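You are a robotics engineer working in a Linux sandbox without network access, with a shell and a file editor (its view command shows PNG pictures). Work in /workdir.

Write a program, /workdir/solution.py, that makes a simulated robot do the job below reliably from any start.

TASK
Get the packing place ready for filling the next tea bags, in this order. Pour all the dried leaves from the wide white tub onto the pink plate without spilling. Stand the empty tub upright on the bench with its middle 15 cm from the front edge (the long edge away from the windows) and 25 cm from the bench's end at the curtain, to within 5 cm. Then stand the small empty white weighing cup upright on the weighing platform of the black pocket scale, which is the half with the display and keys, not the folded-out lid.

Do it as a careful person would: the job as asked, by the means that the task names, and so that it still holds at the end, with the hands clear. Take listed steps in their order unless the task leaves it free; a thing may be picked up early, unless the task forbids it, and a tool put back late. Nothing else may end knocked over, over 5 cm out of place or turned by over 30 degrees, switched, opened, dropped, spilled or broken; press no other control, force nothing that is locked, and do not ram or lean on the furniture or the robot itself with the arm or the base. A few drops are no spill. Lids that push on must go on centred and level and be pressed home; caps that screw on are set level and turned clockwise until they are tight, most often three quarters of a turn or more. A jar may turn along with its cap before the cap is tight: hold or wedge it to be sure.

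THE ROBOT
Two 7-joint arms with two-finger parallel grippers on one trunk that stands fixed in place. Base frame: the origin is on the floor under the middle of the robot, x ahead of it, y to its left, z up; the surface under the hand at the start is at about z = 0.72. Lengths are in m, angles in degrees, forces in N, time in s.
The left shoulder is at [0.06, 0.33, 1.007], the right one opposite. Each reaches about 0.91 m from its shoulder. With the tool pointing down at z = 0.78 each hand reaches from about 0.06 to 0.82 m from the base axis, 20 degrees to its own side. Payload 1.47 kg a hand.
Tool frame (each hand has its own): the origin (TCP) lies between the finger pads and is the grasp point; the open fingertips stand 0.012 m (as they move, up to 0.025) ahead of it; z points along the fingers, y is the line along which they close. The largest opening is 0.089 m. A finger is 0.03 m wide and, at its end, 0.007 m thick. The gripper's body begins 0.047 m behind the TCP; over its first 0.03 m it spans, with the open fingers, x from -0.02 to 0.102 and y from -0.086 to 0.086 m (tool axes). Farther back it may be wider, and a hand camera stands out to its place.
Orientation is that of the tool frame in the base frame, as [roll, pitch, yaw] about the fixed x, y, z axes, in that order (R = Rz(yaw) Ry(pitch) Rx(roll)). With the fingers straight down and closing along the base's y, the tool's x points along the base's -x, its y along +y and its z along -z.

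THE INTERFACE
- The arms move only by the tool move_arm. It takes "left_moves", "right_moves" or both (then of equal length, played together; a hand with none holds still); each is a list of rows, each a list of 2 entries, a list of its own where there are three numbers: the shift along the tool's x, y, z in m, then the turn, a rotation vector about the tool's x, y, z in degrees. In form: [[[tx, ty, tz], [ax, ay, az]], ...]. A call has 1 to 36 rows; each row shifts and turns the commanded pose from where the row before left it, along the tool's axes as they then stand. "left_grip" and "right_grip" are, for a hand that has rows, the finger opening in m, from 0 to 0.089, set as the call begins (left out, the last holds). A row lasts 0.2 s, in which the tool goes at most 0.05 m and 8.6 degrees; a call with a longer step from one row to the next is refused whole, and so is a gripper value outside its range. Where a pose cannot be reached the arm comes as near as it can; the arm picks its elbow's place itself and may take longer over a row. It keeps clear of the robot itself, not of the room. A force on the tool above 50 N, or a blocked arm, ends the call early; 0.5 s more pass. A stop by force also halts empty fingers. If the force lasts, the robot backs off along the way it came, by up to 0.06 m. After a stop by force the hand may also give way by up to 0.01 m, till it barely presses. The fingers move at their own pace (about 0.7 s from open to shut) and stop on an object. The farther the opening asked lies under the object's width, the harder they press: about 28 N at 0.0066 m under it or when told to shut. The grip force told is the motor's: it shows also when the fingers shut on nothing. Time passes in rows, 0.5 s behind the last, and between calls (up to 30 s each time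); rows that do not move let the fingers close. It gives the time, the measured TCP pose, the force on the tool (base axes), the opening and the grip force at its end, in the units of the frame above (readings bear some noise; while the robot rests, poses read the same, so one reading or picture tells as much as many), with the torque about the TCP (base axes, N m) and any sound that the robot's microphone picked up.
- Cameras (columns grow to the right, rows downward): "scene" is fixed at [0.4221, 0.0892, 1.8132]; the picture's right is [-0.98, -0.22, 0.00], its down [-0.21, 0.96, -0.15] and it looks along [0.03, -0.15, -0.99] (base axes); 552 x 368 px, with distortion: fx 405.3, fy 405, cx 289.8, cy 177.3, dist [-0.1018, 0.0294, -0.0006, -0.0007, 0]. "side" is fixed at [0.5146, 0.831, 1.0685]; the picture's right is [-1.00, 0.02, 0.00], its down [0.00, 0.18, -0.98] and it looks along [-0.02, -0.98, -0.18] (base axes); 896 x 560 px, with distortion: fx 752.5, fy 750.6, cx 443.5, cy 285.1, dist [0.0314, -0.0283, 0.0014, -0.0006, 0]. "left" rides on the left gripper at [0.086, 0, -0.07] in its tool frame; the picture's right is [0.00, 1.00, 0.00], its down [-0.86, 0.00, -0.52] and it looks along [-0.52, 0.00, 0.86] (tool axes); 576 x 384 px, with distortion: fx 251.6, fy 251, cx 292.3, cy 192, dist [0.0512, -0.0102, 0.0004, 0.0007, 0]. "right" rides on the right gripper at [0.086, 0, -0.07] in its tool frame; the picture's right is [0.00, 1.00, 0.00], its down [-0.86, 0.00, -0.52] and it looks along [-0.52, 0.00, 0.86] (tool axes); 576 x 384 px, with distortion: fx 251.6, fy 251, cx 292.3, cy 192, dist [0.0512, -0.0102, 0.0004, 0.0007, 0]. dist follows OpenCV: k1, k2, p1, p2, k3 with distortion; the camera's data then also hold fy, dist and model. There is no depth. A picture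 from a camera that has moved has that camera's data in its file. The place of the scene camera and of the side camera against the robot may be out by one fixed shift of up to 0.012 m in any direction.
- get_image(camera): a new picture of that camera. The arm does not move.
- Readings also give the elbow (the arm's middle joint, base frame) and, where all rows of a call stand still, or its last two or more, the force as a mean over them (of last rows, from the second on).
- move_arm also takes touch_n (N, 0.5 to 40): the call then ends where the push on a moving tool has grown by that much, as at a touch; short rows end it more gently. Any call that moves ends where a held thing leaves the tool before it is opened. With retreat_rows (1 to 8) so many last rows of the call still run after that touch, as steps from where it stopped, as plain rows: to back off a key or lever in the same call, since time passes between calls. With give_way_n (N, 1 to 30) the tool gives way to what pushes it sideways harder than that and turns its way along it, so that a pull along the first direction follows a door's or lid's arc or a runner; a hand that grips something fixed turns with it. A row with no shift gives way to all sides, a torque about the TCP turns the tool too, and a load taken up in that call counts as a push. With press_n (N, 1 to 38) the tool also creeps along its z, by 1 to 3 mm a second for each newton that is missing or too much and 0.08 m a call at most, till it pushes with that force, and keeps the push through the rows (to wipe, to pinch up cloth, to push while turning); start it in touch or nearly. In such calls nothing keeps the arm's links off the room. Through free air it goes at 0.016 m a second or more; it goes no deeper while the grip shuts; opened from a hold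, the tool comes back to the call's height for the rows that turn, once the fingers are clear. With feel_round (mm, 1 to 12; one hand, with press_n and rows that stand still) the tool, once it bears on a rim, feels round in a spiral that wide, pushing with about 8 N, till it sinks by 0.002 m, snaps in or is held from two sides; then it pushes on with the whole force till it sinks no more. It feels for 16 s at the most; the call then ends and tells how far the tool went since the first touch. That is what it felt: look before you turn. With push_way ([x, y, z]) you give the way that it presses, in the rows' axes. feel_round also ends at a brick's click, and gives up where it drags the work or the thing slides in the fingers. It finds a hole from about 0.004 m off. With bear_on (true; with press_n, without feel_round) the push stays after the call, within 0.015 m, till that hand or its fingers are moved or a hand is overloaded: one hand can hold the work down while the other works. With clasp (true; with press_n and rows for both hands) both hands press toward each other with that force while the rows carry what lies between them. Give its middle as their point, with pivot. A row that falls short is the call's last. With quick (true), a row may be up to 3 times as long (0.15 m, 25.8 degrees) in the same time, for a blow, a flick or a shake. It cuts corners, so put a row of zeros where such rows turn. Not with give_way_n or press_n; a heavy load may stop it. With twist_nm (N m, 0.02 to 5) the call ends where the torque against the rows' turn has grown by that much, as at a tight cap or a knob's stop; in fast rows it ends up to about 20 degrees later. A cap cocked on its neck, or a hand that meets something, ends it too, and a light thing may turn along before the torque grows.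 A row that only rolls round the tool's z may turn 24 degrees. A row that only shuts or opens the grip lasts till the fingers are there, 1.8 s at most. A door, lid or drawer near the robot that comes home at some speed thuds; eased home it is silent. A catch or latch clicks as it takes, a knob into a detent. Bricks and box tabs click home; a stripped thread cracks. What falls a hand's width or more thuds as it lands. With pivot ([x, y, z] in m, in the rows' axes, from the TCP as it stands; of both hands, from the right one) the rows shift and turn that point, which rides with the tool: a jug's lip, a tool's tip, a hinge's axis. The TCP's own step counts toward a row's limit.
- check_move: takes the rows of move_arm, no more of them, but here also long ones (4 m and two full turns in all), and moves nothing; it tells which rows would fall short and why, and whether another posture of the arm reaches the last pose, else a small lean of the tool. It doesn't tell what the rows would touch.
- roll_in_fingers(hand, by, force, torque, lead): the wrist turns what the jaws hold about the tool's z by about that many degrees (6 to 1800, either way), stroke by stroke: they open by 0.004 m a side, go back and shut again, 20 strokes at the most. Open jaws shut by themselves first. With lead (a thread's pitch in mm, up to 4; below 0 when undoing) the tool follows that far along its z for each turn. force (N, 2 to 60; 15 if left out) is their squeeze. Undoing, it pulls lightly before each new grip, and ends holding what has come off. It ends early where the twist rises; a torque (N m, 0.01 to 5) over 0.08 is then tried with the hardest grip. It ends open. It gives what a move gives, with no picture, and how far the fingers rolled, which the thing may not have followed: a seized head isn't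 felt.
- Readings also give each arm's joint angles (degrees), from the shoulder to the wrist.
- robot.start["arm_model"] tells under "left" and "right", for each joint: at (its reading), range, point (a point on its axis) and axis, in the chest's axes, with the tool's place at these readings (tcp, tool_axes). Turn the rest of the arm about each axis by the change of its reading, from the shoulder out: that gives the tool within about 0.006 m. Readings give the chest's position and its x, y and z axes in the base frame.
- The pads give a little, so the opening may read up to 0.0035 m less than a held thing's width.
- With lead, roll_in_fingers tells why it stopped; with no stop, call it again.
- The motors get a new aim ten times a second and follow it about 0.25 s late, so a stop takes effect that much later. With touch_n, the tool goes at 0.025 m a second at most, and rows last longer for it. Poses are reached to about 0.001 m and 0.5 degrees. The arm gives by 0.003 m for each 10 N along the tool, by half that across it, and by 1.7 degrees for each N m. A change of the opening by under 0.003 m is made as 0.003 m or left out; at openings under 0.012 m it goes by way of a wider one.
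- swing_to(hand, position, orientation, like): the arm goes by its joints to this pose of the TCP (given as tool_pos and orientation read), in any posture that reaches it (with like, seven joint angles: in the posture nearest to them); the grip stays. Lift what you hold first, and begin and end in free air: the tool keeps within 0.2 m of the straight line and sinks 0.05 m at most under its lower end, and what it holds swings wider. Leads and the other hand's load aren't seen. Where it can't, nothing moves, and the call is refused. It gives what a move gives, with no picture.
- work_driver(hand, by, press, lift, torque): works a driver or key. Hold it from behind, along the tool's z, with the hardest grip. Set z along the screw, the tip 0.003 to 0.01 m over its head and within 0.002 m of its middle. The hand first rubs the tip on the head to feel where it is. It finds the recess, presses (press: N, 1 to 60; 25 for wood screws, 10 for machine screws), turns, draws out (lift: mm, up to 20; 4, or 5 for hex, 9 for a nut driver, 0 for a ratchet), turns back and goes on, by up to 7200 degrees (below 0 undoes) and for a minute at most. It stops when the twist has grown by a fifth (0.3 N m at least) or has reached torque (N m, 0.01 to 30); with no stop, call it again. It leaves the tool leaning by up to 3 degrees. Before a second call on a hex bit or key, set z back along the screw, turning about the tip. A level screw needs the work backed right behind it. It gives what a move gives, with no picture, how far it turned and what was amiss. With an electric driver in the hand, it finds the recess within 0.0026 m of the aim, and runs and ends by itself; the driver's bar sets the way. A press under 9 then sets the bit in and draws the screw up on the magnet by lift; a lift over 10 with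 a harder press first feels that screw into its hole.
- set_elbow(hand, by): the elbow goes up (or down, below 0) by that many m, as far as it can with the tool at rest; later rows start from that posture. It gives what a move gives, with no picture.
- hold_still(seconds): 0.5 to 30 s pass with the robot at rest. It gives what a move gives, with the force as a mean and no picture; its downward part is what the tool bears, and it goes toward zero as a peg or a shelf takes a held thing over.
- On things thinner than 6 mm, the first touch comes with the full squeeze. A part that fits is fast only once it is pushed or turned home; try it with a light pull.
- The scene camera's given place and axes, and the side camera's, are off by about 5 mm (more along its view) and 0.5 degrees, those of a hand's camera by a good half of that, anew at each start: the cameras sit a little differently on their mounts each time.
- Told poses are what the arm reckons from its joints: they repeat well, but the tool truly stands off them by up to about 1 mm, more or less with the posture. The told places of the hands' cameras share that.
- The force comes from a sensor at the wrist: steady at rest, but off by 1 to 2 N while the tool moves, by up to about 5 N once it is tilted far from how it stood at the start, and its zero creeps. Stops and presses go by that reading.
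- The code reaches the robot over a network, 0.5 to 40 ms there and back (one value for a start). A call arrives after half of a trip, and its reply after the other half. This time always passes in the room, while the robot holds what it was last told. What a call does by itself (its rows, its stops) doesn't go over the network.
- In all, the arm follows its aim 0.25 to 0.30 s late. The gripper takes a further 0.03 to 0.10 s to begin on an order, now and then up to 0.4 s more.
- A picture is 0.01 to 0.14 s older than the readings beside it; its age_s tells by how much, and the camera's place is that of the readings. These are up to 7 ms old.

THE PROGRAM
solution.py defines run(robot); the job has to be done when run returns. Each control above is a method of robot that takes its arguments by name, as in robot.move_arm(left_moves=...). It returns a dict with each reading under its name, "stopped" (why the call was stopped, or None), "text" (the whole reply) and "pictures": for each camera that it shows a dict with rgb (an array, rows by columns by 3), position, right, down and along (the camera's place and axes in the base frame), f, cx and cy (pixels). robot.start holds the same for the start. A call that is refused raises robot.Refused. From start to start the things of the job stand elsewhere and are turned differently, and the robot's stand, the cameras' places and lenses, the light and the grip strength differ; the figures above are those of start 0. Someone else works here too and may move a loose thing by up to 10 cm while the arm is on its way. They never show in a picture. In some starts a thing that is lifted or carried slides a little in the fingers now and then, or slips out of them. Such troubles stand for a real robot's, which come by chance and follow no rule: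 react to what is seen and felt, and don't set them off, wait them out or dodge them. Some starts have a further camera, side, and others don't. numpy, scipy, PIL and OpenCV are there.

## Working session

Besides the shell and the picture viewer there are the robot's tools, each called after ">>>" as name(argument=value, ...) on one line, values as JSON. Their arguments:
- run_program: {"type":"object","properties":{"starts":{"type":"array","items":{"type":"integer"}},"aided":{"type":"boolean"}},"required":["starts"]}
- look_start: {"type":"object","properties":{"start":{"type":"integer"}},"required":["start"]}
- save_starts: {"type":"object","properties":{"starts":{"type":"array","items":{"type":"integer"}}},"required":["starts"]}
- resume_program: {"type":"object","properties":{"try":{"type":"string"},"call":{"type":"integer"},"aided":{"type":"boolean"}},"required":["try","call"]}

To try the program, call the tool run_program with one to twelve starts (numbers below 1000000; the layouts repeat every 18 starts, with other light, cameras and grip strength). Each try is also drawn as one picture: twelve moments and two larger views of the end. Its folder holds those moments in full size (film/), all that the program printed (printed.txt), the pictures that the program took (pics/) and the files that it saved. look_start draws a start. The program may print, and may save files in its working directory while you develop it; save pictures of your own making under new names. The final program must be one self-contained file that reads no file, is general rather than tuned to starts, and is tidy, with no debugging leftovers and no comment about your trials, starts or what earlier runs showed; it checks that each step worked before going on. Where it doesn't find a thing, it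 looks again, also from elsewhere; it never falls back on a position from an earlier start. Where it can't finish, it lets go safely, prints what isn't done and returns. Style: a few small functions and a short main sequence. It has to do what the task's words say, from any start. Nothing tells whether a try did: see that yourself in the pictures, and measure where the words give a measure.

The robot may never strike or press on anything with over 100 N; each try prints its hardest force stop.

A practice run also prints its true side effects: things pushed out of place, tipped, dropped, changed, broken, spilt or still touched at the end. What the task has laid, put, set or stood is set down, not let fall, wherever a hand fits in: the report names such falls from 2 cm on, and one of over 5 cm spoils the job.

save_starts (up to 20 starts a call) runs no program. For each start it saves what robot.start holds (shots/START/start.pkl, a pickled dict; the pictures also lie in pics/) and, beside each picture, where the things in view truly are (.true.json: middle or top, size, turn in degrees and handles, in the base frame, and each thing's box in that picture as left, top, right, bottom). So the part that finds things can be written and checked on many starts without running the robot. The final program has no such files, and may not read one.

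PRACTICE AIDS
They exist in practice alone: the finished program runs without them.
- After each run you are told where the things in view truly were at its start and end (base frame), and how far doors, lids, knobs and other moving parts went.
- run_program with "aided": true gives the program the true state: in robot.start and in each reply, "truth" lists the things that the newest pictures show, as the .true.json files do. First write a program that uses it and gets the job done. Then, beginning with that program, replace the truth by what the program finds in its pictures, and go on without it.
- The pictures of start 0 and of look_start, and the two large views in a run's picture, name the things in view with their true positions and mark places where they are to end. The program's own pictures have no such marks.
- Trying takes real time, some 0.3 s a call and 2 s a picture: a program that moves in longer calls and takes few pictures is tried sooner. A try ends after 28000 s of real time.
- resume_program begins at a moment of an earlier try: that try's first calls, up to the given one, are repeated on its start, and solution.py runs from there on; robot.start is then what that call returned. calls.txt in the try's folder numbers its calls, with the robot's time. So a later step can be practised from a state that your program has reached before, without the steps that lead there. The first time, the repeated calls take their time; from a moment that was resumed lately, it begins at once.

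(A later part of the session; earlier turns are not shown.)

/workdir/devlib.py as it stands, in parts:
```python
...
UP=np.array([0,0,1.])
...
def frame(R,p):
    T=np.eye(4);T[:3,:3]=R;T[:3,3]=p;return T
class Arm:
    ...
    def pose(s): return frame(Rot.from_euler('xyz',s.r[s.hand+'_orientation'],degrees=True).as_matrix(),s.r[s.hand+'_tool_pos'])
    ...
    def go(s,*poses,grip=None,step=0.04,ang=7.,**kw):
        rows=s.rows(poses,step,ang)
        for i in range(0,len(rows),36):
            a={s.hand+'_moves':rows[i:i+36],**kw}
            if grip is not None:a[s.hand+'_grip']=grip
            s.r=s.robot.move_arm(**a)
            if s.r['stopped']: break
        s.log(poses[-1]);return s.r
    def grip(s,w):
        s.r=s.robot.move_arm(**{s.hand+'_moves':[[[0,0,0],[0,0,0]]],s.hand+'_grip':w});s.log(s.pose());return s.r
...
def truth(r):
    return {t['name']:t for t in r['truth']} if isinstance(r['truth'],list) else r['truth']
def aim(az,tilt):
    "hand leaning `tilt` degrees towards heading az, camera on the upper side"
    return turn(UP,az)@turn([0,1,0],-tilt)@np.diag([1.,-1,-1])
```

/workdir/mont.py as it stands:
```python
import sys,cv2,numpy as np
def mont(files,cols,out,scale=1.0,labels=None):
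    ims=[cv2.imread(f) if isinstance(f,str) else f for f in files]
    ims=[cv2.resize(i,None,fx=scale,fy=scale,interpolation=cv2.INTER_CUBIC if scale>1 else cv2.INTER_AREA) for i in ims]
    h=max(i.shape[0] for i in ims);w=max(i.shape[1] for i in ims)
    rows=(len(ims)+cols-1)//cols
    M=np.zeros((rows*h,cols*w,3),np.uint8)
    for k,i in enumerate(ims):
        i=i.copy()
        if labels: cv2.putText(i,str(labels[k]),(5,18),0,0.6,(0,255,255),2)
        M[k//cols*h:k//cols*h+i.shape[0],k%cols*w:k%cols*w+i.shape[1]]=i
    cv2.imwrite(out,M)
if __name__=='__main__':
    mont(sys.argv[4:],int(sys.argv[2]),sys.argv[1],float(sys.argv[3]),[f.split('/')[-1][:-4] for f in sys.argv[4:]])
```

>>> run_program(starts=[1,2,3,5,8,13], aided=true)

```text
start 1: the program ran to its end; ended at 85 s after 64 calls; force stops 0; side effects: none; picture: runs/005_start1/film.png
truly, at the start (base frame, m): leaf tub middle [0.302, -0.174, 0.748], turned -25.0 degrees; plastic plate middle [0.765, 0.01, 0.734], turned -90.0 degrees; packing bench top [0.585, -0.31, 0.72], turned -90.0 degrees; weighing cup middle [0.417, -0.399, 0.738], turned -146.0 degrees; scale platform top [0.751, -0.189, 0.74], turned -31.0 degrees; unsealed tea bag middle [0.599, 0.013, 0.725], its own corners [[0.621, 0.053, 0.726], [0.567, 0.046, 0.726], [0.577, -0.024, 0.725], [0.631, -0.016, 0.725]], 100% lying open; dried leaf middle [0.586, -0.062, 0.724], turned 8.0 degrees; dried leaf middle [0.574, -0.074, 0.724], turned 45.0 degrees; crimping iron jaw middle [0.601, -0.143, 0.735], turned to 16.0 degrees (shut 16.0, open 0.0); dried leaf middle [0.645, 0.248, 0.724], turned 15.0 degrees; mini crimping iron middle [0.632, -0.162, 0.735], turned 93.0 degrees; crimping iron switch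 middle [0.639, -0.181, 0.747], slid to 0.007 (shut 0.0, open 0.007); leaf sack middle [0.727, -0.457, 0.908], turned -90.0 degrees; plastic spoon middle [0.769, -0.024, 0.73], turned 71.0 degrees; dried leaf middle [0.721, 0.254, 0.724], turned -28.0 degrees; dried leaf middle [0.701, 0.328, 0.724], turned -55.0 degrees
truly, at the end (base frame, m): leaf tub middle [0.381, 0.098, 0.748], turned -26.0 degrees; plastic plate middle [0.765, 0.01, 0.734], turned -90.0 degrees; packing bench top [0.585, -0.31, 0.72], turned -90.0 degrees; weighing cup middle [0.741, -0.191, 0.758], turned 110.0 degrees; scale platform top [0.751, -0.189, 0.74], turned -31.0 degrees; crimping iron switch middle [0.639, -0.181, 0.747], slid to 0.007 (shut 0.0, open 0.007); crimping iron jaw middle [0.601, -0.143, 0.735], turned to 16.0 degrees (shut 16.0, open 0.0); mini crimping iron middle [0.632, -0.162, 0.735], turned 93.0 degrees; dried leaf middle [0.574, -0.074, 0.724], turned 45.0 degrees; dried leaf middle [0.586, -0.062, 0.724], turned 8.0 degrees; scale power key middle [0.74, -0.24, 0.737], slid to -0.0 (shut 0.0, open 0.002); pocket scale middle [0.742, -0.2, 0.732], turned -31.0 degrees; scale tare key middle [0.746, -0.23, 0.737], slid to -0.0 (shut 0.0, open 0.002); unsealed tea bag middle [0.599, 0.013, 0.725], its own corners [[0.621, 0.053, 0.726], [0.567, 0.046, 0.726], [0.577, -0.024, 0.725], [0.631, -0.016, 0.725]], 100% lying open; scale lid middle [0.794, -0.231, 0.739], turned to 180.0 degrees (shut 0.0, open 180.0); dry stalk middle [0.747, -0.291, 0.724], turned -90.0 degrees
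truly, parts that move: crimping iron jaw turns from 16 (shut) to 0 (open) degrees: 16 at the start, 16 to 16 on the way, 16 at the end; crimping iron switch slides from 0 (shut) to 7 (open) mm: 7 at the start, 7 to 7 on the way, 7 at the end; scale power key slides from 0 (shut) to 2 (open) mm: -0 at the start, -0 to -0 on the way, -0 at the end; scale tare key slides from 0 (shut) to 2 (open) mm: -0 at the start, -0 to -0 on the way, -0 at the end; scale lid turns from 0 (shut) to 180 (open) degrees: 180 at the start, 180 to 180 on the way, 180 at the end

start 2: the program ran to its end; ended at 81 s after 64 calls; force stops 0; side effects: none; picture: runs/005_start2/film.png
truly, at the start (base frame, m): leaf tub middle [0.466, 0.257, 0.748], turned 96.0 degrees; plastic plate middle [0.765, 0.06, 0.734], turned -90.0 degrees; packing bench top [0.585, -0.26, 0.72], turned -90.0 degrees; weighing cup middle [0.406, -0.251, 0.738], turned 139.0 degrees; scale platform top [0.849, -0.224, 0.74], turned -99.0 degrees; crimping iron jaw middle [0.601, -0.093, 0.735], turned to 16.0 degrees (shut 16.0, open 0.0); dried leaf middle [0.574, -0.024, 0.724], turned 45.0 degrees; unsealed tea bag middle [0.599, 0.063, 0.725], its own corners [[0.621, 0.103, 0.726], [0.567, 0.096, 0.726], [0.577, 0.027, 0.725], [0.631, 0.034, 0.725]], 100% lying open; dried leaf middle [0.586, -0.012, 0.724], turned 8.0 degrees; mini crimping iron middle [0.632, -0.112, 0.735], turned 93.0 degrees
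truly, at the end (base frame, m): leaf tub middle [0.382, 0.146, 0.748], turned 107.0 degrees; plastic plate middle [0.765, 0.06, 0.734], turned -90.0 degrees; packing bench top [0.585, -0.26, 0.72], turned -90.0 degrees; weighing cup middle [0.849, -0.222, 0.758], turned 14.0 degrees; scale platform top [0.849, -0.224, 0.74], turned -99.0 degrees; crimping iron switch middle [0.639, -0.131, 0.747], slid to 0.007 (shut 0.0, open 0.007); mini crimping iron middle [0.632, -0.112, 0.735], turned 93.0 degrees; crimping iron jaw middle [0.601, -0.093, 0.735], turned to 16.0 degrees (shut 16.0, open 0.0); leaf sack middle [0.727, -0.407, 0.908], turned -90.0 degrees; dried leaf middle [0.574, -0.024, 0.724], turned 45.0 degrees; dried leaf middle [0.586, -0.012, 0.724], turned 8.0 degrees; dry stalk middle [0.747, -0.241, 0.724], turned -90.0 degrees; scale power key middle [0.798, -0.233, 0.737], slid to -0.0 (shut 0.0, open 0.002); scale tare key middle [0.809, -0.235, 0.737], slid to -0.0 (shut 0.0, open 0.002); unsealed tea bag middle [0.599, 0.063, 0.725], its own corners [[0.621, 0.103, 0.726], [0.567, 0.096, 0.726], [0.577, 0.027, 0.725], [0.631, 0.034, 0.725]], 100% lying open; pocket scale middle [0.836, -0.22, 0.732], turned -99.0 degrees
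truly, parts that move: crimping iron jaw turns from 16 (shut) to 0 (open) degrees: 16 at the start, 16 to 16 on the way, 16 at the end; crimping iron switch slides from 0 (shut) to 7 (open) mm: 7 at the start, 7 to 7 on the way, 7 at the end; scale lid turns from 0 (shut) to 180 (open) degrees: 180 at the start, 180 to 180 on the way, 180 at the end; scale power key slides from 0 (shut) to 2 (open) mm: -0 at the start, -0 to -0 on the way, -0 at the end; scale tare key slides from 0 (shut) to 2 (open) mm: -0 at the start, -0 to -0 on the way, -0 at the end

start 3: the program ran to its end; ended at 80 s after 64 calls; force stops 0; side effects: weigh cup tipped; picture: runs/005_start3/film.png
truly, at the start (base frame, m): leaf tub middle [0.339, 0.178, 0.748], turned -26.0 degrees; plastic plate middle [0.765, 0.06, 0.734], turned -90.0 degrees; packing bench top [0.585, -0.26, 0.72], turned -90.0 degrees; weighing cup middle [0.317, -0.224, 0.738], turned 68.0 degrees; scale platform top [0.493, -0.12, 0.737], turned 69.0 degrees; pocket scale middle [0.505, -0.127, 0.728], turned 69.0 degrees; scale tare key middle [0.534, -0.118, 0.734], slid to -0.0 (shut 0.0, open 0.002); scale power key middle [0.545, -0.122, 0.734], slid to -0.0 (shut 0.0, open 0.002); scale lid middle [0.527, -0.07, 0.735], turned to 180.0 degrees (shut 0.0, open 180.0); crimping iron jaw middle [0.601, -0.093, 0.735], turned to 16.0 degrees (shut 16.0, open 0.0); mini crimping iron middle [0.632, -0.112, 0.735], turned 93.0 degrees; dried leaf middle [0.574, -0.024, 0.724], turned 45.0 degrees; dried leaf middle [0.586, -0.012, 0.724], turned 8.0 degrees; leaf sack middle [0.727, -0.407, 0.908], turned -90.0 degrees
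truly, at the end (base frame, m): leaf tub middle [0.382, 0.15, 0.748], turned -16.0 degrees; plastic plate middle [0.765, 0.06, 0.734], turned -90.0 degrees; packing bench top [0.585, -0.26, 0.72], turned -90.0 degrees; weighing cup middle [0.296, -0.274, 0.744], turned 4.0 degrees; scale platform top [0.493, -0.12, 0.737], turned 69.0 degrees; crimping iron switch middle [0.639, -0.131, 0.747], slid to 0.007 (shut 0.0, open 0.007); mini crimping iron middle [0.632, -0.112, 0.735], turned 93.0 degrees; scale power key middle [0.545, -0.122, 0.734], slid to -0.0 (shut 0.0, open 0.002); crimping iron jaw middle [0.601, -0.093, 0.735], turned to 16.0 degrees (shut 16.0, open 0.0); scale tare key middle [0.534, -0.118, 0.734], slid to -0.0 (shut 0.0, open 0.002); scale lid middle [0.527, -0.07, 0.735], turned to 180.0 degrees (shut 0.0, open 180.0); pocket scale middle [0.505, -0.127, 0.728], turned 69.0 degrees; leaf sack middle [0.727, -0.407, 0.908], turned -90.0 degrees; dried leaf middle [0.574, -0.024, 0.724], turned 45.0 degrees; dried leaf middle [0.586, -0.012, 0.724], turned 8.0 degrees; dry stalk middle [0.747, -0.241, 0.724], turned -90.0 degrees
truly, parts that move: scale tare key slides from 0 (shut) to 2 (open) mm: -0 at the start, -0 to -0 on the way, -0 at the end; scale power key slides from 0 (shut) to 2 (open) mm: -0 at the start, -0 to -0 on the way, -0 at the end; scale lid turns from 0 (shut) to 180 (open) degrees: 180 at the start, 180 to 180 on the way, 180 at the end; crimping iron jaw turns from 16 (shut) to 0 (open) degrees: 16 at the start, 16 to 16 on the way, 16 at the end; crimping iron switch slides from 0 (shut) to 7 (open) mm: 7 at the start, 7 to 7 on the way, 7 at the end

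start 5: the program ran to its end; ended at 75 s after 64 calls; force stops 0; side effects: none; picture: runs/005_start5/film.png
truly, at the start (base frame, m): leaf tub middle [0.528, 0.223, 0.748], turned 20.0 degrees; plastic plate middle [0.815, 0.06, 0.734], turned -90.0 degrees; packing bench top [0.635, -0.26, 0.72], turned -90.0 degrees; weighing cup middle [0.578, -0.059, 0.738], turned 180.0 degrees; scale platform top [0.857, -0.236, 0.74], turned 106.0 degrees; crimping iron jaw middle [0.651, -0.093, 0.735], turned to 16.0 degrees (shut 16.0, open 0.0); unsealed tea bag middle [0.649, 0.063, 0.725], its own corners [[0.671, 0.103, 0.726], [0.617, 0.096, 0.726], [0.627, 0.026, 0.725], [0.681, 0.034, 0.725]], 100% lying open; dried leaf middle [0.624, -0.024, 0.724], turned 45.0 degrees; dried leaf middle [0.636, -0.012, 0.724], turned 8.0 degrees; mini crimping iron middle [0.682, -0.112, 0.735], turned 93.0 degrees
truly, at the end (base frame, m): leaf tub middle [0.433, 0.145, 0.748], turned 17.0 degrees; plastic plate middle [0.815, 0.06, 0.734], turned -90.0 degrees; packing bench top [0.635, -0.26, 0.72], turned -90.0 degrees; weighing cup middle [0.858, -0.236, 0.758], turned 155.0 degrees; scale platform top [0.857, -0.236, 0.74], turned 106.0 degrees; crimping iron jaw middle [0.651, -0.093, 0.735], turned to 16.0 degrees (shut 16.0, open 0.0); mini crimping iron middle [0.682, -0.112, 0.735], turned 93.0 degrees; dried leaf middle [0.624, -0.024, 0.724], turned 45.0 degrees; dried leaf middle [0.636, -0.012, 0.724], turned 8.0 degrees; leaf sack middle [0.777, -0.407, 0.908], turned -90.0 degrees; dry stalk middle [0.797, -0.241, 0.724], turned -90.0 degrees; scale lid middle [0.853, -0.176, 0.739], turned to 180.0 degrees (shut 0.0, open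 180.0); unsealed tea bag middle [0.649, 0.063, 0.725], its own corners [[0.671, 0.103, 0.726], [0.617, 0.096, 0.726], [0.627, 0.026, 0.725], [0.681, 0.034, 0.725]], 100% lying open; pocket scale middle [0.87, -0.234, 0.732], turned 106.0 degrees; scale tare key middle [0.888, -0.209, 0.737], slid to -0.0 (shut 0.0, open 0.002); scale power key middle [0.899, -0.206, 0.737], slid to -0.0 (shut 0.0, open 0.002)
truly, parts that move: crimping iron jaw turns from 16 (shut) to 0 (open) degrees: 16 at the start, 16 to 16 on the way, 16 at the end; scale lid turns from 0 (shut) to 180 (open) degrees: 180 at the start, 180 to 180 on the way, 180 at the end; crimping iron switch slides from 0 (shut) to 7 (open) mm: 7 at the start, 7 to 7 on the way, 7 at the end; scale tare key slides from 0 (shut) to 2 (open) mm: -0 at the start, -0 to -0 on the way, -0 at the end; scale power key slides from 0 (shut) to 2 (open) mm: -0 at the start, -0 to -0 on the way, -0 at the end

start 8: the program ran to its end; ended at 83 s after 64 calls; force stops 0; side effects: none; picture: runs/005_start8/film.png
truly, at the start (base frame, m): leaf tub middle [0.398, -0.194, 0.748], turned 46.0 degrees; plastic plate middle [0.765, 0.01, 0.734], turned -90.0 degrees; packing bench top [0.585, -0.31, 0.72], turned -90.0 degrees; weighing cup middle [0.254, -0.13, 0.738], turned 89.0 degrees; scale platform top [0.752, -0.205, 0.74], turned -82.0 degrees; unsealed tea bag middle [0.599, 0.013, 0.725], its own corners [[0.621, 0.053, 0.726], [0.567, 0.046, 0.726], [0.577, -0.024, 0.725], [0.631, -0.016, 0.725]], 100% lying open; dried leaf middle [0.586, -0.062, 0.724], turned 8.0 degrees; dried leaf middle [0.574, -0.074, 0.724], turned 45.0 degrees; dried leaf middle [0.645, 0.248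, 0.724], turned 15.0 degrees; crimping iron jaw middle [0.601, -0.143, 0.735], turned to 16.0 degrees (shut 16.0, open 0.0); crimping iron switch middle [0.639, -0.181, 0.747], slid to 0.007 (shut 0.0, open 0.007); mini crimping iron middle [0.632, -0.162, 0.735], turned 93.0 degrees; dried leaf middle [0.721, 0.254, 0.724], turned -28.0 degrees; plastic spoon middle [0.769, -0.024, 0.73], turned 71.0 degrees; leaf sack middle [0.727, -0.457, 0.908], turned -90.0 degrees
truly, at the end (base frame, m): leaf tub middle [0.384, 0.097, 0.748], turned 47.0 degrees; plastic plate middle [0.765, 0.01, 0.734], turned -90.0 degrees; packing bench top [0.585, -0.31, 0.72], turned -90.0 degrees; weighing cup middle [0.743, -0.207, 0.758], turned -75.0 degrees; scale platform top [0.752, -0.205, 0.74], turned -82.0 degrees; crimping iron switch middle [0.639, -0.181, 0.747], slid to 0.007 (shut 0.0, open 0.007); crimping iron jaw middle [0.601, -0.143, 0.735], turned to 16.0 degrees (shut 16.0, open 0.0); mini crimping iron middle [0.632, -0.162, 0.735], turned 93.0 degrees; scale power key middle [0.706, -0.229, 0.737], slid to -0.0 (shut 0.0, open 0.002); dried leaf middle [0.574, -0.074, 0.724], turned 45.0 degrees; scale tare key middle [0.717, -0.228, 0.737], slid to -0.0 (shut 0.0, open 0.002); dried leaf middle [0.586, -0.062, 0.724], turned 8.0 degrees; pocket scale middle [0.739, -0.205, 0.732], turned -82.0 degrees; scale lid middle [0.748, -0.265, 0.739], turned to 180.0 degrees (shut 0.0, open 180.0); unsealed tea bag middle [0.599, 0.013, 0.725], its own corners [[0.621, 0.053, 0.726], [0.567, 0.046, 0.726], [0.577, -0.024, 0.725], [0.631, -0.016, 0.725]], 100% lying open; leaf sack middle [0.727, -0.457, 0.908], turned -90.0 degrees
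truly, parts that move: crimping iron jaw turns from 16 (shut) to 0 (open) degrees: 16 at the start, 16 to 16 on the way, 16 at the end; crimping iron switch slides from 0 (shut) to 7 (open) mm: 7 at the start, 7 to 7 on the way, 7 at the end; scale power key slides from 0 (shut) to 2 (open) mm: -0 at the start, -0 to -0 on the way, -0 at the end; scale tare key slides from 0 (shut) to 2 (open) mm: -0 at the start, -0 to -0 on the way, -0 at the end; scale lid turns from 0 (shut) to 180 (open) degrees: 180 at the start, 180 to 180 on the way, 180 at the end

start 13: the program ran to its end; ended at 78 s after 64 calls; force stops 0; side effects: weigh cup tipped; picture: runs/005_start13/film.png
truly, at the start (base frame, m): leaf tub middle [0.469, 0.138, 0.748], turned -12.0 degrees; plastic plate middle [0.865, 0.11, 0.734], turned -90.0 degrees; packing bench top [0.685, -0.21, 0.72], turned -90.0 degrees; weighing cup middle [0.393, -0.103, 0.738], turned -169.0 degrees; scale platform top [0.593, -0.045, 0.737], turned 119.0 degrees; scale lid middle [0.576, 0.013, 0.735], turned to 180.0 degrees (shut 0.0, open 180.0); pocket scale middle [0.605, -0.04, 0.728], turned 119.0 degrees; scale tare key middle [0.618, -0.011, 0.734], slid to -0.0 (shut 0.0, open 0.002); scale power key middle [0.627, -0.006, 0.734], slid to -0.0 (shut 0.0, open 0.002); crimping iron jaw middle [0.701, -0.043, 0.735], turned to 16.0 degrees (shut 16.0, open 0.0); dried leaf middle [0.674, 0.026, 0.724], turned 45.0 degrees; dried leaf middle [0.686, 0.038, 0.724], turned 8.0 degrees; mini crimping iron middle [0.732, -0.062, 0.735], turned 93.0 degrees
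truly, at the end (base frame, m): leaf tub middle [0.482, 0.197, 0.748], turned -13.0 degrees; plastic plate middle [0.865, 0.11, 0.734], turned -90.0 degrees; packing bench top [0.685, -0.21, 0.72], turned -90.0 degrees; weighing cup middle [0.425, -0.2, 0.738], turned 174.0 degrees; scale platform top [0.593, -0.045, 0.737], turned 119.0 degrees; pocket scale middle [0.605, -0.04, 0.728], turned 119.0 degrees; crimping iron switch middle [0.739, -0.081, 0.747], slid to 0.007 (shut 0.0, open 0.007); scale tare key middle [0.618, -0.011, 0.734], slid to -0.0 (shut 0.0, open 0.002); crimping iron jaw middle [0.701, -0.043, 0.735], turned to 16.0 degrees (shut 16.0, open 0.0); scale power key middle [0.627, -0.006, 0.734], slid to -0.0 (shut 0.0, open 0.002); mini crimping iron middle [0.732, -0.062, 0.735], turned 93.0 degrees; scale lid middle [0.576, 0.013, 0.735], turned to 180.0 degrees (shut 0.0, open 180.0); leaf sack middle [0.827, -0.357, 0.908], turned -90.0 degrees; dried leaf middle [0.674, 0.026, 0.724], turned 45.0 degrees; dried leaf middle [0.686, 0.038, 0.724], turned 8.0 degrees; dry stalk middle [0.847, -0.191, 0.724], turned -90.0 degrees
truly, parts that move: scale lid turns from 0 (shut) to 180 (open) degrees: 180 at the start, 180 to 180 on the way, 180 at the end; scale tare key slides from 0 (shut) to 2 (open) mm: -0 at the start, -0 to -0 on the way, -0 at the end; scale power key slides from 0 (shut) to 2 (open) mm: -0 at the start, -0 to -0 on the way, -0 at the end; crimping iron jaw turns from 16 (shut) to 0 (open) degrees: 16 at the start, 16 to 16 on the way, 16 at the end; crimping iron switch slides from 0 (shut) to 7 (open) mm: 7 at the start, 7 to 7 on the way, 7 at the end
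```

```bash
cd /workdir; cl(){ sed -E 's/err\[[^]]*\] //; s/; the commanded.*//; s/\.[0-9],/,/g' | cut -c1-200; }; for s in 3 13 1 8; do echo == $s; sed -n '/^beta/,$p' runs/005_start$s/out.txt | cl | head -$([ $s = 1 -o $s = 8 ] && echo 15 || echo 16) | tail -n +4; done; echo; sed -n '1,/^beta/p' runs/005_start1/out.txt | cl
```

```text
== 3
cup az 140 0.3003174393054695
like [  -4.   20.    0.  110.    0.   30. -144.]
t59.9 right p[ 0.3198 -0.2264  0.8583] 0.3deg q[32, -7, -28, 145, 21, 68, -148.1] F[-0, -1, 0.8] w0.0888 g0.0 
t61.6 right p[ 0.3184 -0.2262  0.7571] 0.4deg q[31, 11, -25, 146, 35, 55, -163.5] F[-0, -1, 1.3] w0.0888 g0.1 
    at cup weighing cup [ 0.293 -0.29   0.747] 38.0 45
t62.8 right p[ 0.3198 -0.2254  0.7589] 0.0deg q[31, 11, -25, 146, 35, 56, -162.7] F[0, -0, 6.2] w0.0507 g0.1 
t64.2 right p[ 0.3188 -0.2272  0.8065] 0.7deg q[31, 1, -27, 147, 28, 61, -156.7] F[-0, -1, 0.9] w0.0507 g0.0 
    cup lifted weighing cup [ 0.296 -0.274  0.744] 4.0 77
t68.9 right p[ 0.5505 -0.1703  0.8098] 0.4deg q[58, 27, -31, 117, 151, -9, -118.6] F[0, 0, -1.7] w0.0507 g0.0 
t70.9 right p[ 0.389  -0.073   0.8146] 0.5deg q[95, 35, -39, 116, 155, -35, -73.6] F[0, 0, -1.4] w0.0507 g0.1 
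t73.0 right p[ 0.49   -0.1185  0.7824] 0.5deg q[73, 40, -32, 109, 151, -27, -81.5] F[0, 0, -1.7] w0.0507 g0.0 
t75.0 right p[ 0.4904 -0.1183  0.7691] 0.2deg q[74, 42, -33, 109, 151, -26, -79.3] F[0, 0, -1.3] w0.0507 g0.0 
t76.0 right p[ 0.4904 -0.1183  0.7691] 0.0deg q[74, 42, -33, 109, 151, -26, -79.3] F[0, 0, -1.5] w0.0748 g0.1 
== 13
cup az 110 0.3200342180120119
like [   5.   20.    0.  110.    0.   30. -105.]
t59.0 right p[ 0.3946 -0.1061  0.8575] 0.3deg q[9, -0, 9, 140, 46, 51, -125.3] F[0, -0, 0.4] w0.0887 g0.1 
t60.6 right p[ 0.3942 -0.1063  0.7583] 0.1deg q[9, 16, 10, 140, 57, 39, -139.8] F[0, -0, 0.5] w0.0887 g0.1 
t62.3 right p[ 0.3941 -0.1064  0.7588] 0.0deg q[9, 16, 10, 140, 56, 39, -139.7] F[0, -0, 1.0] w0.0548 g11.2 
t63.6 right p[ 0.3935 -0.1063  0.807 ] 0.1deg q[9, 7, 10, 141, 51, 44, -132.5] F[-0, -0, 0.4] w0.0548 g11.6 
    cup lifted weighing cup [ 0.393 -0.103  0.786] -170.0 0
t66.1 right p[ 0.4792 -0.1412  0.8093] 50.0deg q[12, 8, 13, 141, 100, 12, -121.5] F[-0, -0, 0.5] w0.0512 g0.1 stopped in row 9 (right hand): the held thing left the tool
    cup mid weighing cup [ 0.425 -0.2    0.738] 174.0 180
t69.0 right p[0.4906 0.0035 0.8152] 0.1deg q[77, 53, -37, 79, 173, -46, -95.8] F[-0, 0, -0.1] w0.0512 g0.0 
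t71.2 right p[ 0.5896 -0.0432  0.7831] 0.1deg q[51, 58, -12, 67, 149, -46, -89.6] F[-0, -0, 0.2] w0.0512 g0.1 
t73.4 right p[ 0.5899 -0.0437  0.7683] 0.1deg q[51, 60, -12, 67, 148, -45, -88.4] F[-0, -0, 0.0] w0.0512 g0.1 
t74.5 right p[ 0.59   -0.0438  0.7682] 0.0deg q[51, 60, -12, 67, 148, -45, -88.4] F[-0, -0, 0.0] w0.0752 g0.2 
== 1
cup az 80 0.3211653622479315
like [ -40.   20.    0.  110.    0.   30. -120.]
t64.3 right p[ 0.4166 -0.4027  0.8581] 0.4deg q[-8, -1, -20, 140, 38, 59, -134.1] F[-2, 0, -0.8] w0.0888 g0.0 
t66.0 right p[ 0.4167 -0.4021  0.7581] 0.3deg q[-9, 15, -17, 140, 52, 51, -150.8] F[-2, -0, -1.1] w0.0888 g0.0 
t67.7 right p[ 0.4165 -0.4022  0.7582] 0.0deg q[-9, 15, -17, 140, 52, 51, -150.8] F[-2, 0, -0.9] w0.0543 g7.0 
t69.1 right p[ 0.4159 -0.4017  0.8072] 0.3deg q[-8, 6, -19, 141, 45, 54, -142.7] F[-2, 0, -0.9] w0.0543 g7.5 
    cup lifted weighing cup [ 0.416 -0.399  0.787] -146.0 0
t72.0 right p[ 0.5505 -0.17    0.8091] 0.3deg q[57, 28, -34, 115, 170, -10, -140.1] F[-0, -0, -1.8] w0.0543 g8.1 
    cup mid weighing cup [ 0.554 -0.17   0.789] 134.0 0
t73.4 right p[ 0.648  -0.1404  0.8184] 0.2deg q[42, 52, -19, 70, 158, -40, -107.6] F[0, 0, -1.0] w0.0543 g7.5 
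    before scale weighing cup [ 0.651 -0.142  0.798] 109.0 0
t75.0 right p[ 0.7279 -0.1789  0.8105] 0.2deg q[23, 77, -1, 23, 151, -58, -120.9] F[0, 0, -1.3] w0.0543 g7.6 
== 8
cup az 140 0.25213618311450026
like [  11.   20.    0.  110.    0.   30. -129.]
t60.8 right p[ 0.2569 -0.1315  0.8585] 0.3deg q[22, -14, 1, 154, 35, 63, -139.7] F[0, -0, 0.1] w0.0887 g0.1 
t62.5 right p[ 0.2556 -0.1333  0.7573] 0.3deg q[23, 5, 2, 155, 46, 46, -154.1] F[-0, -0, -0.1] w0.0887 g0.1 
t64.2 right p[ 0.2564 -0.1333  0.7582] 0.0deg q[23, 4, 2, 155, 46, 46, -154.3] F[-0, -0, 3.1] w0.0549 g11.8 
t65.6 right p[ 0.256  -0.1322  0.8068] 0.3deg q[22, -5, 1, 155, 39, 54, -146.3] F[0, -0, 0.0] w0.0542 g11.6 
    cup lifted weighing cup [ 0.253 -0.13   0.787] 89.0 0
t70.3 right p[ 0.5514 -0.1675  0.8104] 0.3deg q[57, 27, -33, 115, 167, -10, -137.3] F[0, 0, 0.2] w0.0542 g11.7 
    cup mid weighing cup [ 0.555 -0.167  0.79 ] -50.0 0
t71.8 right p[ 0.6488 -0.1573  0.8175] 0.3deg q[43, 51, -23, 74, 162, -37, -111.2] F[0, -0, -0.3] w0.0542 g12.1 
    before scale weighing cup [ 0.652 -0.159  0.797] -75.0 0
t73.7 right p[ 0.7346 -0.1977  0.8091] 0.1deg q[21, 76, 0, 25, 149, -56, -121.8] F[0, -0, 0.0] w0.0542 g11.5 

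like [-39.  20.   0. 110.   0.  30. -39.]
t4.4 right p[ 0.3997 -0.4796  1.0501] 0.3deg q[-28, -35, -0, 140, 11, 57, -33.4] F[-0, 0, -0.9] w0.0888 g0.0 
like [ 43.  20.   0. 110.   0.  30.  43.]
t8.6 left p[0.4398 0.1004 1.1203] 0.2deg q[10, -17, 20, 112, -1, 71, 31.4] F[-0, 0, 0.3] w0.0888 g0.1 
t10.5 left p[0.6595 0.0986 1.0491] 0.3deg q[6, 11, 19, 102, -28, 37, 42.6] F[-0, 0, -0.2] w0.0888 g0.0 
like [ 70.  20.   0. 110.   0.  30. 102.]
t12.5 left p[ 0.3356 -0.2295  0.8547] 0.3deg q[64, 41, -0, 75, 0, 69, 94.9] F[0, -0, 0.2] w0.0888 g0.2 
t13.7 left p[ 0.3359 -0.2291  0.8548] 0.0deg q[63, 41, -0, 75, 0, 69, 94.9] F[-0, 0, -0.1] w0.04 g0.1 
t15.2 left p[ 0.3322 -0.2215  0.7754] 0.2deg q[63, 45, -0, 81, 1, 58, 95.2] F[-0, -0, -0.1] w0.04 g0.2 
t16.4 left p[ 0.3325 -0.2222  0.7785] 0.0deg q[63, 45, -0, 80, 1, 60, 95.1] F[0, -0, 4.6] w0.0101 g21.7 
t17.8 left p[ 0.3314 -0.2207  0.821 ] 0.4deg q[63, 41, -0, 81, 1, 63, 95.3] F[-0, 0, -0.5] w0.0084 g22.2 
    lifted leaf tub [ 0.305 -0.179  0.787] -25.0 10
t21.5 left p[0.6238 0.008  0.859 ] 0.3deg q[29, 32, -1, 94, 11, 41, 51.9] F[-0, 0, -0.4] w0.0084 g21.8 
t22.3 left p[0.6235 0.0078 0.859 ] 0.0deg q[29, 32, -1, 94, 11, 41, 51.9] F[-0, 0, -0.4] w0.0084 g21.7 
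    t20 leaf tub [0.605 0.037 0.81 ] -22.0 29
t25.3 left p[ 0.7592 -0.0232  0.8906] 0.2deg q[1, 51, 33, 80, 41, 14, 8.3] F[-0, -0, 0.2] w0.0084 g22.0 
t26.3 left p[ 0.7601 -0.0228  0.89  ] 0.0deg q[7, 49, 24, 78, 53, 17, 2.0] F[-0, 0, -0.3] w0.0084 g22.0 
    t60 leaf tub [ 0.763 -0.027  0.83 ] 3.0 69
t30.1 left p[0.7559 0.0126 0.8916] 0.1deg q[-25, 71, 65, 84, 85, 16, -64.9] F[-0, 0, 0.2] w0.0084 g21.9 
t31.8 left p[0.7563 0.0129 0.8924] 0.0deg q[8, 48, 9, 86, 118, 50, -55.5] F[-0, -0, -0.1] w0.0084 g21.8 
    t90 leaf tub [ 0.774 -0.016  0.843] 46.0 99
t36.5 left p[0.7253 0.0625 0.8998] 0.2deg q[-4, 58, 15, 92, 125, 86, -72.8] F[0, -0, 0.3] w0.0084 g21.9 
    t120 leaf tub [0.754 0.016 0.874] 77.0 129
t41.9 left p[0.6219 0.0078 0.858 ] 0.1deg q[53, 36, -30, 93, 34, 46, 38.8] F[0, -0, 0.1] w0.0084 g21.9 
    back leaf tub [0.604 0.037 0.809] -22.0 29
t44.5 left p[0.4097 0.053  0.7879] 0.2deg q[77, 20, -38, 127, 15, 43, 60.0] F[-0, 0, 0.9] w0.0087 g21.7 
    over goal leaf tub [0.383 0.095 0.755] -25.0 8
t45.7 left p[0.4095 0.0522 0.7851] 0.2deg q[76, 21, -37, 127, 16, 42, 59.7] F[-0, -0, 1.1] w0.0087 g21.9 stopped in row 3 (left hand): the force on the tool changed by as much as was asked
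t47.6 left p[0.4101 0.0535 0.7854] 0.0deg q[76, 21, -38, 127, 16, 42, 59.6] F[-0, -0, 0.0] w0.0344 g0.1 
t49.0 left p[0.4149 0.0461 0.8757] 0.1deg q[79, 10, -41, 122, 5, 55, 66.9] F[-0, -0, -0.1] w0.0344 g0.0 
    left tub leaf tub [0.381 0.098 0.748] -26.0 0
t50.1 left p[0.415  0.0463 0.974 ] 0.1deg q[80, 1, -40, 113, -0, 71, 71.4] F[-0, -0, -0.2] w0.0344 g0.1 
like [-26.  20.   0. 110.   0.  30. -26.]
t52.9 left p[0.3996 0.4207 1.0505] 0.3deg q[-20, -41, 1, 144, 9, 57, -22.9] F[-0, 0, 0.3] w0.0344 g0.0 
like [ 28.  20.   0. 110.   0.  30.  28.]
t54.7 right p[ 0.4402 -0.1995  1.1197] 0.1deg q[21, -25, 0, 120, -5, 71, 23.3] F[-0, -0, -0.7] w0.0888 g0.1 
t56.3 right p[ 0.6193 -0.1502  1.0505] 0.3deg q[17, -0, 2, 116, -22, 32, 35.7] F[-1, 0, -1.4] w0.0888 g0.0 
beta 35 -25
```

```bash
cd /workdir; grep -h -B1 'lifted leaf' runs/005_*/out.txt | sed -E 's/.*deg q[^]]*\]//' | paste - -; sed -n '48,56p' runs/005_start13/calls.txt; cat > e3.py <<'E'
def run(robot):
    A=Arm(robot,'right');T0=A.pose()
    T1=frame(aim(0,35),[0.55,-0.17,0.81])
    rv=Rot.from_matrix(T0[:3,:3].T@T1[:3,:3]).as_rotvec()
    for k in range(1,11):
        f=k/16
        r=A.go(frame(T0[:3,:3]@Rot.from_rotvec(rv*f).as_matrix(),T0[:3,3]+f*(T1[:3,3]-T0[:3,3])))
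        t=truth(robot.get_image(camera='right')).get('weighing cup')
        print(t and (t['centre'],t['tilt'],t['yaw']))
        if r['stopped']:break
    for k in range(3):
        robot.hold_still(seconds=0.5)
        t=truth(robot.get_image(camera='right')).get('weighing cup')
        print(t and (t['centre'],t['tilt'],t['yaw']))
E
cat devlib.py e3.py > solution.py
```

```text
 F[-0.1, 0.2, -0.5] w0.0084 g22.2 	    lifted leaf tub [ 0.305 -0.179  0.787] -25.0 10
--	 F[-0.3, 0.1, -0.4] w0.0053 g26.4 
    lifted leaf tub [0.472 0.132 0.789] -12.0 9	--
 F[0.0, -0.2, -0.9] w0.0083 g28.4 	    lifted leaf tub [0.47  0.251 0.787] 95.0 10
--	 F[0.1, 0.0, -0.2] w0.0087 g22.0 
    lifted leaf tub [0.342 0.172 0.788] -26.0 10	--
 F[-0.2, -0.7, -0.3] w0.006 g22.7 	    lifted leaf tub [0.531 0.216 0.788] 19.0 10
--	 F[0.0, 0.2, -0.4] w0.0059 g26.9 
    lifted leaf tub [ 0.401 -0.2    0.784] 46.0 10	
48 60.6 s get_image
49 62.3 s move_arm
50 63.6 s move_arm
51 63.6 s get_image
52 66.1 s move_arm
53 66.2 s get_image
54 69.0 s move_arm
55 69.0 s get_image
56 71.2 s move_arm
```

>>> resume_program(try="runs/005_start13", call=50, aided=true)

```text
start 13: the program ran to its end; ended at 72 s after 18 calls; force stops 0; side effects: weigh cup tipped; picture: runs/006_start13/film.png
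truly, at the start (base frame, m): leaf tub middle [0.469, 0.138, 0.748], turned -12.0 degrees; plastic plate middle [0.865, 0.11, 0.734], turned -90.0 degrees; packing bench top [0.685, -0.21, 0.72], turned -90.0 degrees; weighing cup middle [0.393, -0.103, 0.738], turned -169.0 degrees; scale platform top [0.593, -0.045, 0.737], turned 119.0 degrees; scale lid middle [0.576, 0.013, 0.735], turned to 180.0 degrees (shut 0.0, open 180.0); pocket scale middle [0.605, -0.04, 0.728], turned 119.0 degrees; scale tare key middle [0.618, -0.011, 0.734], slid to -0.0 (shut 0.0, open 0.002); scale power key middle [0.627, -0.006, 0.734], slid to -0.0 (shut 0.0, open 0.002); crimping iron jaw middle [0.701, -0.043, 0.735], turned to 16.0 degrees (shut 16.0, open 0.0); dried leaf middle [0.674, 0.026, 0.724], turned 45.0 degrees; dried leaf middle [0.686, 0.038, 0.724], turned 8.0 degrees; mini crimping iron middle [0.732, -0.062, 0.735], turned 93.0 degrees
truly, at the end (base frame, m): leaf tub middle [0.482, 0.197, 0.748], turned -13.0 degrees; plastic plate middle [0.865, 0.11, 0.734], turned -90.0 degrees; packing bench top [0.685, -0.21, 0.72], turned -90.0 degrees; weighing cup middle [0.415, -0.223, 0.738], turned 172.0 degrees; scale platform top [0.593, -0.045, 0.737], turned 119.0 degrees; pocket scale middle [0.605, -0.04, 0.728], turned 119.0 degrees; scale lid middle [0.576, 0.013, 0.735], turned to 180.0 degrees (shut 0.0, open 180.0); scale tare key middle [0.618, -0.011, 0.734], slid to -0.0 (shut 0.0, open 0.002); scale power key middle [0.627, -0.006, 0.734], slid to -0.0 (shut 0.0, open 0.002); crimping iron jaw middle [0.701, -0.043, 0.735], turned to 16.0 degrees (shut 16.0, open 0.0); dried leaf middle [0.674, 0.026, 0.724], turned 45.0 degrees; dried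 leaf middle [0.686, 0.038, 0.724], turned 8.0 degrees; mini crimping iron middle [0.732, -0.062, 0.735], turned 93.0 degrees; unsealed tea bag middle [0.699, 0.113, 0.725], its own corners [[0.721, 0.153, 0.726], [0.667, 0.146, 0.726], [0.677, 0.076, 0.725], [0.731, 0.084, 0.725]], 100% lying open; leaf sack middle [0.827, -0.357, 0.908], turned -90.0 degrees
truly, parts that move: scale lid turns from 0 (shut) to 180 (open) degrees: 180 at the start, 180 to 180 on the way, 180 at the end; scale tare key slides from 0 (shut) to 2 (open) mm: -0 at the start, -0 to -0 on the way, -0 at the end; scale power key slides from 0 (shut) to 2 (open) mm: -0 at the start, -0 to -0 on the way, -0 at the end; crimping iron jaw turns from 16 (shut) to 0 (open) degrees: 16 at the start, 16 to 16 on the way, 16 at the end
t64.4 right p[ 0.4041 -0.1104  0.8081] err[ 1.1    -0.2125  1.0063] 0.5deg q[9.1, 6.7, 10.1, 142.5, 56.6, 42.0, -131.0] F[0.1, -0.4, 0.6] w0.0548 g11.6 
([0.404, -0.107, 0.787], 1, -177.0)
t65.2 right p[ 0.4127 -0.114   0.8067] err[-0.1     0.175  -0.5875] 0.3deg q[9.4, 6.1, 10.3, 143.6, 60.3, 38.2, -128.1] F[0.2, -0.3, 0.5] w0.0548 g11.4 
([0.413, -0.111, 0.786], 0, 177.0)
t66.1 right p[ 0.4216 -0.118   0.8079] err[-1.      0.1625  0.4188] 0.3deg q[9.6, 5.5, 10.6, 144.6, 64.8, 34.9, -125.9] F[0.1, -0.5, 0.2] w0.0548 g11.8 
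([0.422, -0.114, 0.787], 0, 170.0)
t67.1 right p[ 0.4327 -0.1223  0.8073] err[ 0.3   -0.15  -0.375] 0.2deg q[9.8, 5.5, 10.9, 145.0, 70.8, 31.2, -124.9] F[0.0, -0.5, 0.4] w0.0548 g11.9 
([0.433, -0.119, 0.787], 0, 163.0)
t67.9 right p[ 0.4423 -0.1266  0.8084] err[ 0.1    -0.4625  0.5312] 0.3deg q[10.1, 5.4, 11.3, 145.2, 75.5, 27.8, -123.1] F[0.2, -0.3, 0.4] w0.0548 g11.4 
([0.443, -0.123, 0.788], 0, 156.0)
t69.0 right p[ 0.4522 -0.1292  0.8074] err[ 0.2     0.925  -0.6625] 0.2deg q[10.9, 6.0, 12.1, 144.8, 82.0, 23.4, -122.0] F[0.2, -0.1, 0.0] w0.0512 g0.0 stopped in row 2 (right hand): the held thing left the tool; the commanded pose is now the measured one
([0.415, -0.223, 0.738], 180, 172.0)
([0.415, -0.223, 0.738], 180, 172.0)
([0.415, -0.223, 0.738], 180, 172.0)
([0.415, -0.223, 0.738], 180, 172.0)
```

```bash
cd /workdir; sed -n '45,47p' runs/005_start13/calls.txt; cat > e3.py <<'E'
W,LIFT,BETA,DZ=0.055,0.035,35,0.033
def run(robot):
    A=Arm(robot,'right');T0=A.pose()
    R=aim(110,BETA);G=frame(R,np.array([0.393,-0.103,0.72])+UP*DZ-0.006*R[:,2])
    A.log=lambda T:None
    A.go(G)
    A.grip(W);print(A.r['right_gripper_width'],A.r['right_grasp_force'])
    A.go(frame(R,G[:3,3]+UP*LIFT),step=0.01)
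    r=A.go(frame(R,G[:3,3]+UP*LIFT+[0.12,-0.1,0]),step=0.02);print(r['stopped'],r['right_tool_pos'])
    for k in range(2):
        robot.hold_still(seconds=0.5)
        t=truth(robot.get_image(camera='right')).get('weighing cup')
        print(t and (t['centre'],t['tilt'],t['yaw']))
E
cat devlib.py e3.py > solution.py
```

```text
45 59.0 s swing_to
46 59.0 s get_image
47 60.6 s move_arm
```

>>> resume_program(try="runs/005_start13", call=47, aided=true)

```text
start 13: the program ran to its end; ended at 68 s after 8 calls; force stops 0; side effects: weigh cup tipped; picture: runs/007_start13/film.png
truly, at the start (base frame, m): leaf tub middle [0.469, 0.138, 0.748], turned -12.0 degrees; plastic plate middle [0.865, 0.11, 0.734], turned -90.0 degrees; packing bench top [0.685, -0.21, 0.72], turned -90.0 degrees; weighing cup middle [0.393, -0.103, 0.738], turned -169.0 degrees; scale platform top [0.593, -0.045, 0.737], turned 119.0 degrees; scale lid middle [0.576, 0.013, 0.735], turned to 180.0 degrees (shut 0.0, open 180.0); pocket scale middle [0.605, -0.04, 0.728], turned 119.0 degrees; scale tare key middle [0.618, -0.011, 0.734], slid to -0.0 (shut 0.0, open 0.002); scale power key middle [0.627, -0.006, 0.734], slid to -0.0 (shut 0.0, open 0.002); crimping iron jaw middle [0.701, -0.043, 0.735], turned to 16.0 degrees (shut 16.0, open 0.0); dried leaf middle [0.674, 0.026, 0.724], turned 45.0 degrees; dried leaf middle [0.686, 0.038, 0.724], turned 8.0 degrees; mini crimping iron middle [0.732, -0.062, 0.735], turned 93.0 degrees
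truly, at the end (base frame, m): leaf tub middle [0.482, 0.197, 0.748], turned -13.0 degrees; plastic plate middle [0.865, 0.11, 0.734], turned -90.0 degrees; packing bench top [0.685, -0.21, 0.72], turned -90.0 degrees; weighing cup middle [0.484, -0.201, 0.747], turned -159.0 degrees; scale platform top [0.593, -0.045, 0.737], turned 119.0 degrees; pocket scale middle [0.605, -0.04, 0.728], turned 119.0 degrees; scale tare key middle [0.618, -0.011, 0.734], slid to -0.0 (shut 0.0, open 0.002); scale lid middle [0.576, 0.013, 0.735], turned to 180.0 degrees (shut 0.0, open 180.0); scale power key middle [0.627, -0.006, 0.734], slid to -0.0 (shut 0.0, open 0.002); crimping iron jaw middle [0.701, -0.043, 0.735], turned to 16.0 degrees (shut 16.0, open 0.0); mini crimping iron middle [0.732, -0.062, 0.735], turned 93.0 degrees; dried leaf middle [0.674, 0.026, 0.724], turned 45.0 degrees; dried leaf middle [0.686, 0.038, 0.724], turned 8.0 degrees; leaf sack middle [0.827, -0.357, 0.908], turned -90.0 degrees; unsealed tea bag middle [0.699, 0.113, 0.725], its own corners [[0.721, 0.153, 0.726], [0.667, 0.146, 0.726], [0.677, 0.076, 0.725], [0.731, 0.084, 0.725]], 100% lying open; crimping iron cord middle [0.752, -0.49, 0.729]
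truly, parts that move: scale lid turns from 0 (shut) to 180 (open) degrees: 180 at the start, 180 to 180 on the way, 180 at the end; scale tare key slides from 0 (shut) to 2 (open) mm: -0 at the start, -0 to -0 on the way, -0 at the end; scale power key slides from 0 (shut) to 2 (open) mm: -0 at the start, -0 to -0 on the way, -0 at the end; crimping iron jaw turns from 16 (shut) to 0 (open) degrees: 16 at the start, 16 to 16 on the way, 16 at the end
0.056 2.7
None [0.5148, -0.2057, 0.7921]
([0.484, -0.201, 0.747], 55, -159.0)
([0.484, -0.201, 0.747], 55, -159.0)
```

```bash
cd /workdir; ls runs/007_start13/pics runs/007_start13/film | grep png | tr '\n' ' '; P=runs/007_start13; python3 mont.py v/a.png 3 0.9 $(ls $P/pics/*right.png | tail -1) $(ls runs/006_start13/pics/*right.png | tail -1) $(ls $P/film/*.png | tail -1)
```

```text
00_0s.png 01_7s.png 02_13s.png 03_19s.png 04_27s.png 05_33s.png 06_40s.png 07_45s.png 08_51s.png 09_59s.png 10_66s.png 11_68s.png 064_right.png 066_right.png 
```

View /workdir/v/a.png

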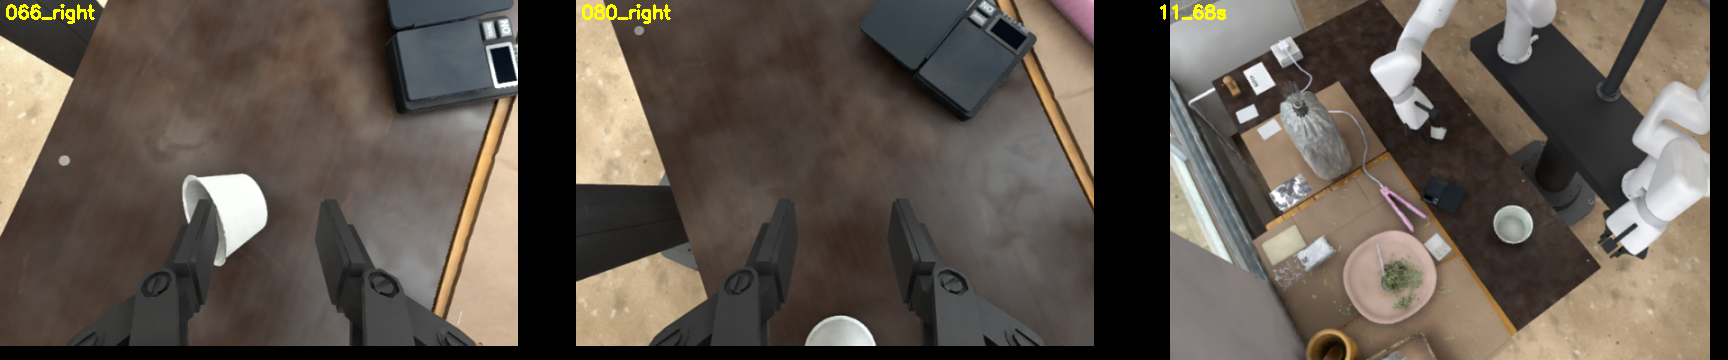

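```bash
cd /workdir; cat > e3.py <<'E'
W,LIFT,BETA,DZ=0.054,0.035,35,0.033
def run(robot):
    A=Arm(robot,'right');T0=A.pose()
    R=aim(110,BETA);G=frame(R,np.array([0.393,-0.103,0.72])+UP*DZ-0.006*R[:,2])
    A.log=lambda T:None
    A.go(G)
    A.grip(W);print(A.r['right_gripper_width'],A.r['right_grasp_force'])
    A.go(frame(R,G[:3,3]+UP*LIFT),step=0.01)
    for k in range(1,30):
        r=A.go(frame(R,G[:3,3]+UP*LIFT+np.array([0.12,-0.1,0])*(0.25+k/50)),step=0.02)
        t=truth(robot.get_image(camera='right')).get('weighing cup')
        print(r['time'],r['right_tool_pos'],r['right_gripper_width'],r['right_grasp_force'],t and (t['centre'],t['tilt'],t['yaw']),r['stopped'])
        if not t or t['centre'][2]<0.75:break
    for k in range(1):
        robot.hold_still(seconds=0.5)
        t=truth(robot.get_image(camera='right')).get('weighing cup')
        print(t and (t['centre'],t['tilt'],t['yaw']))
E
cat devlib.py e3.py > solution.py
```

```text
(no output)
```

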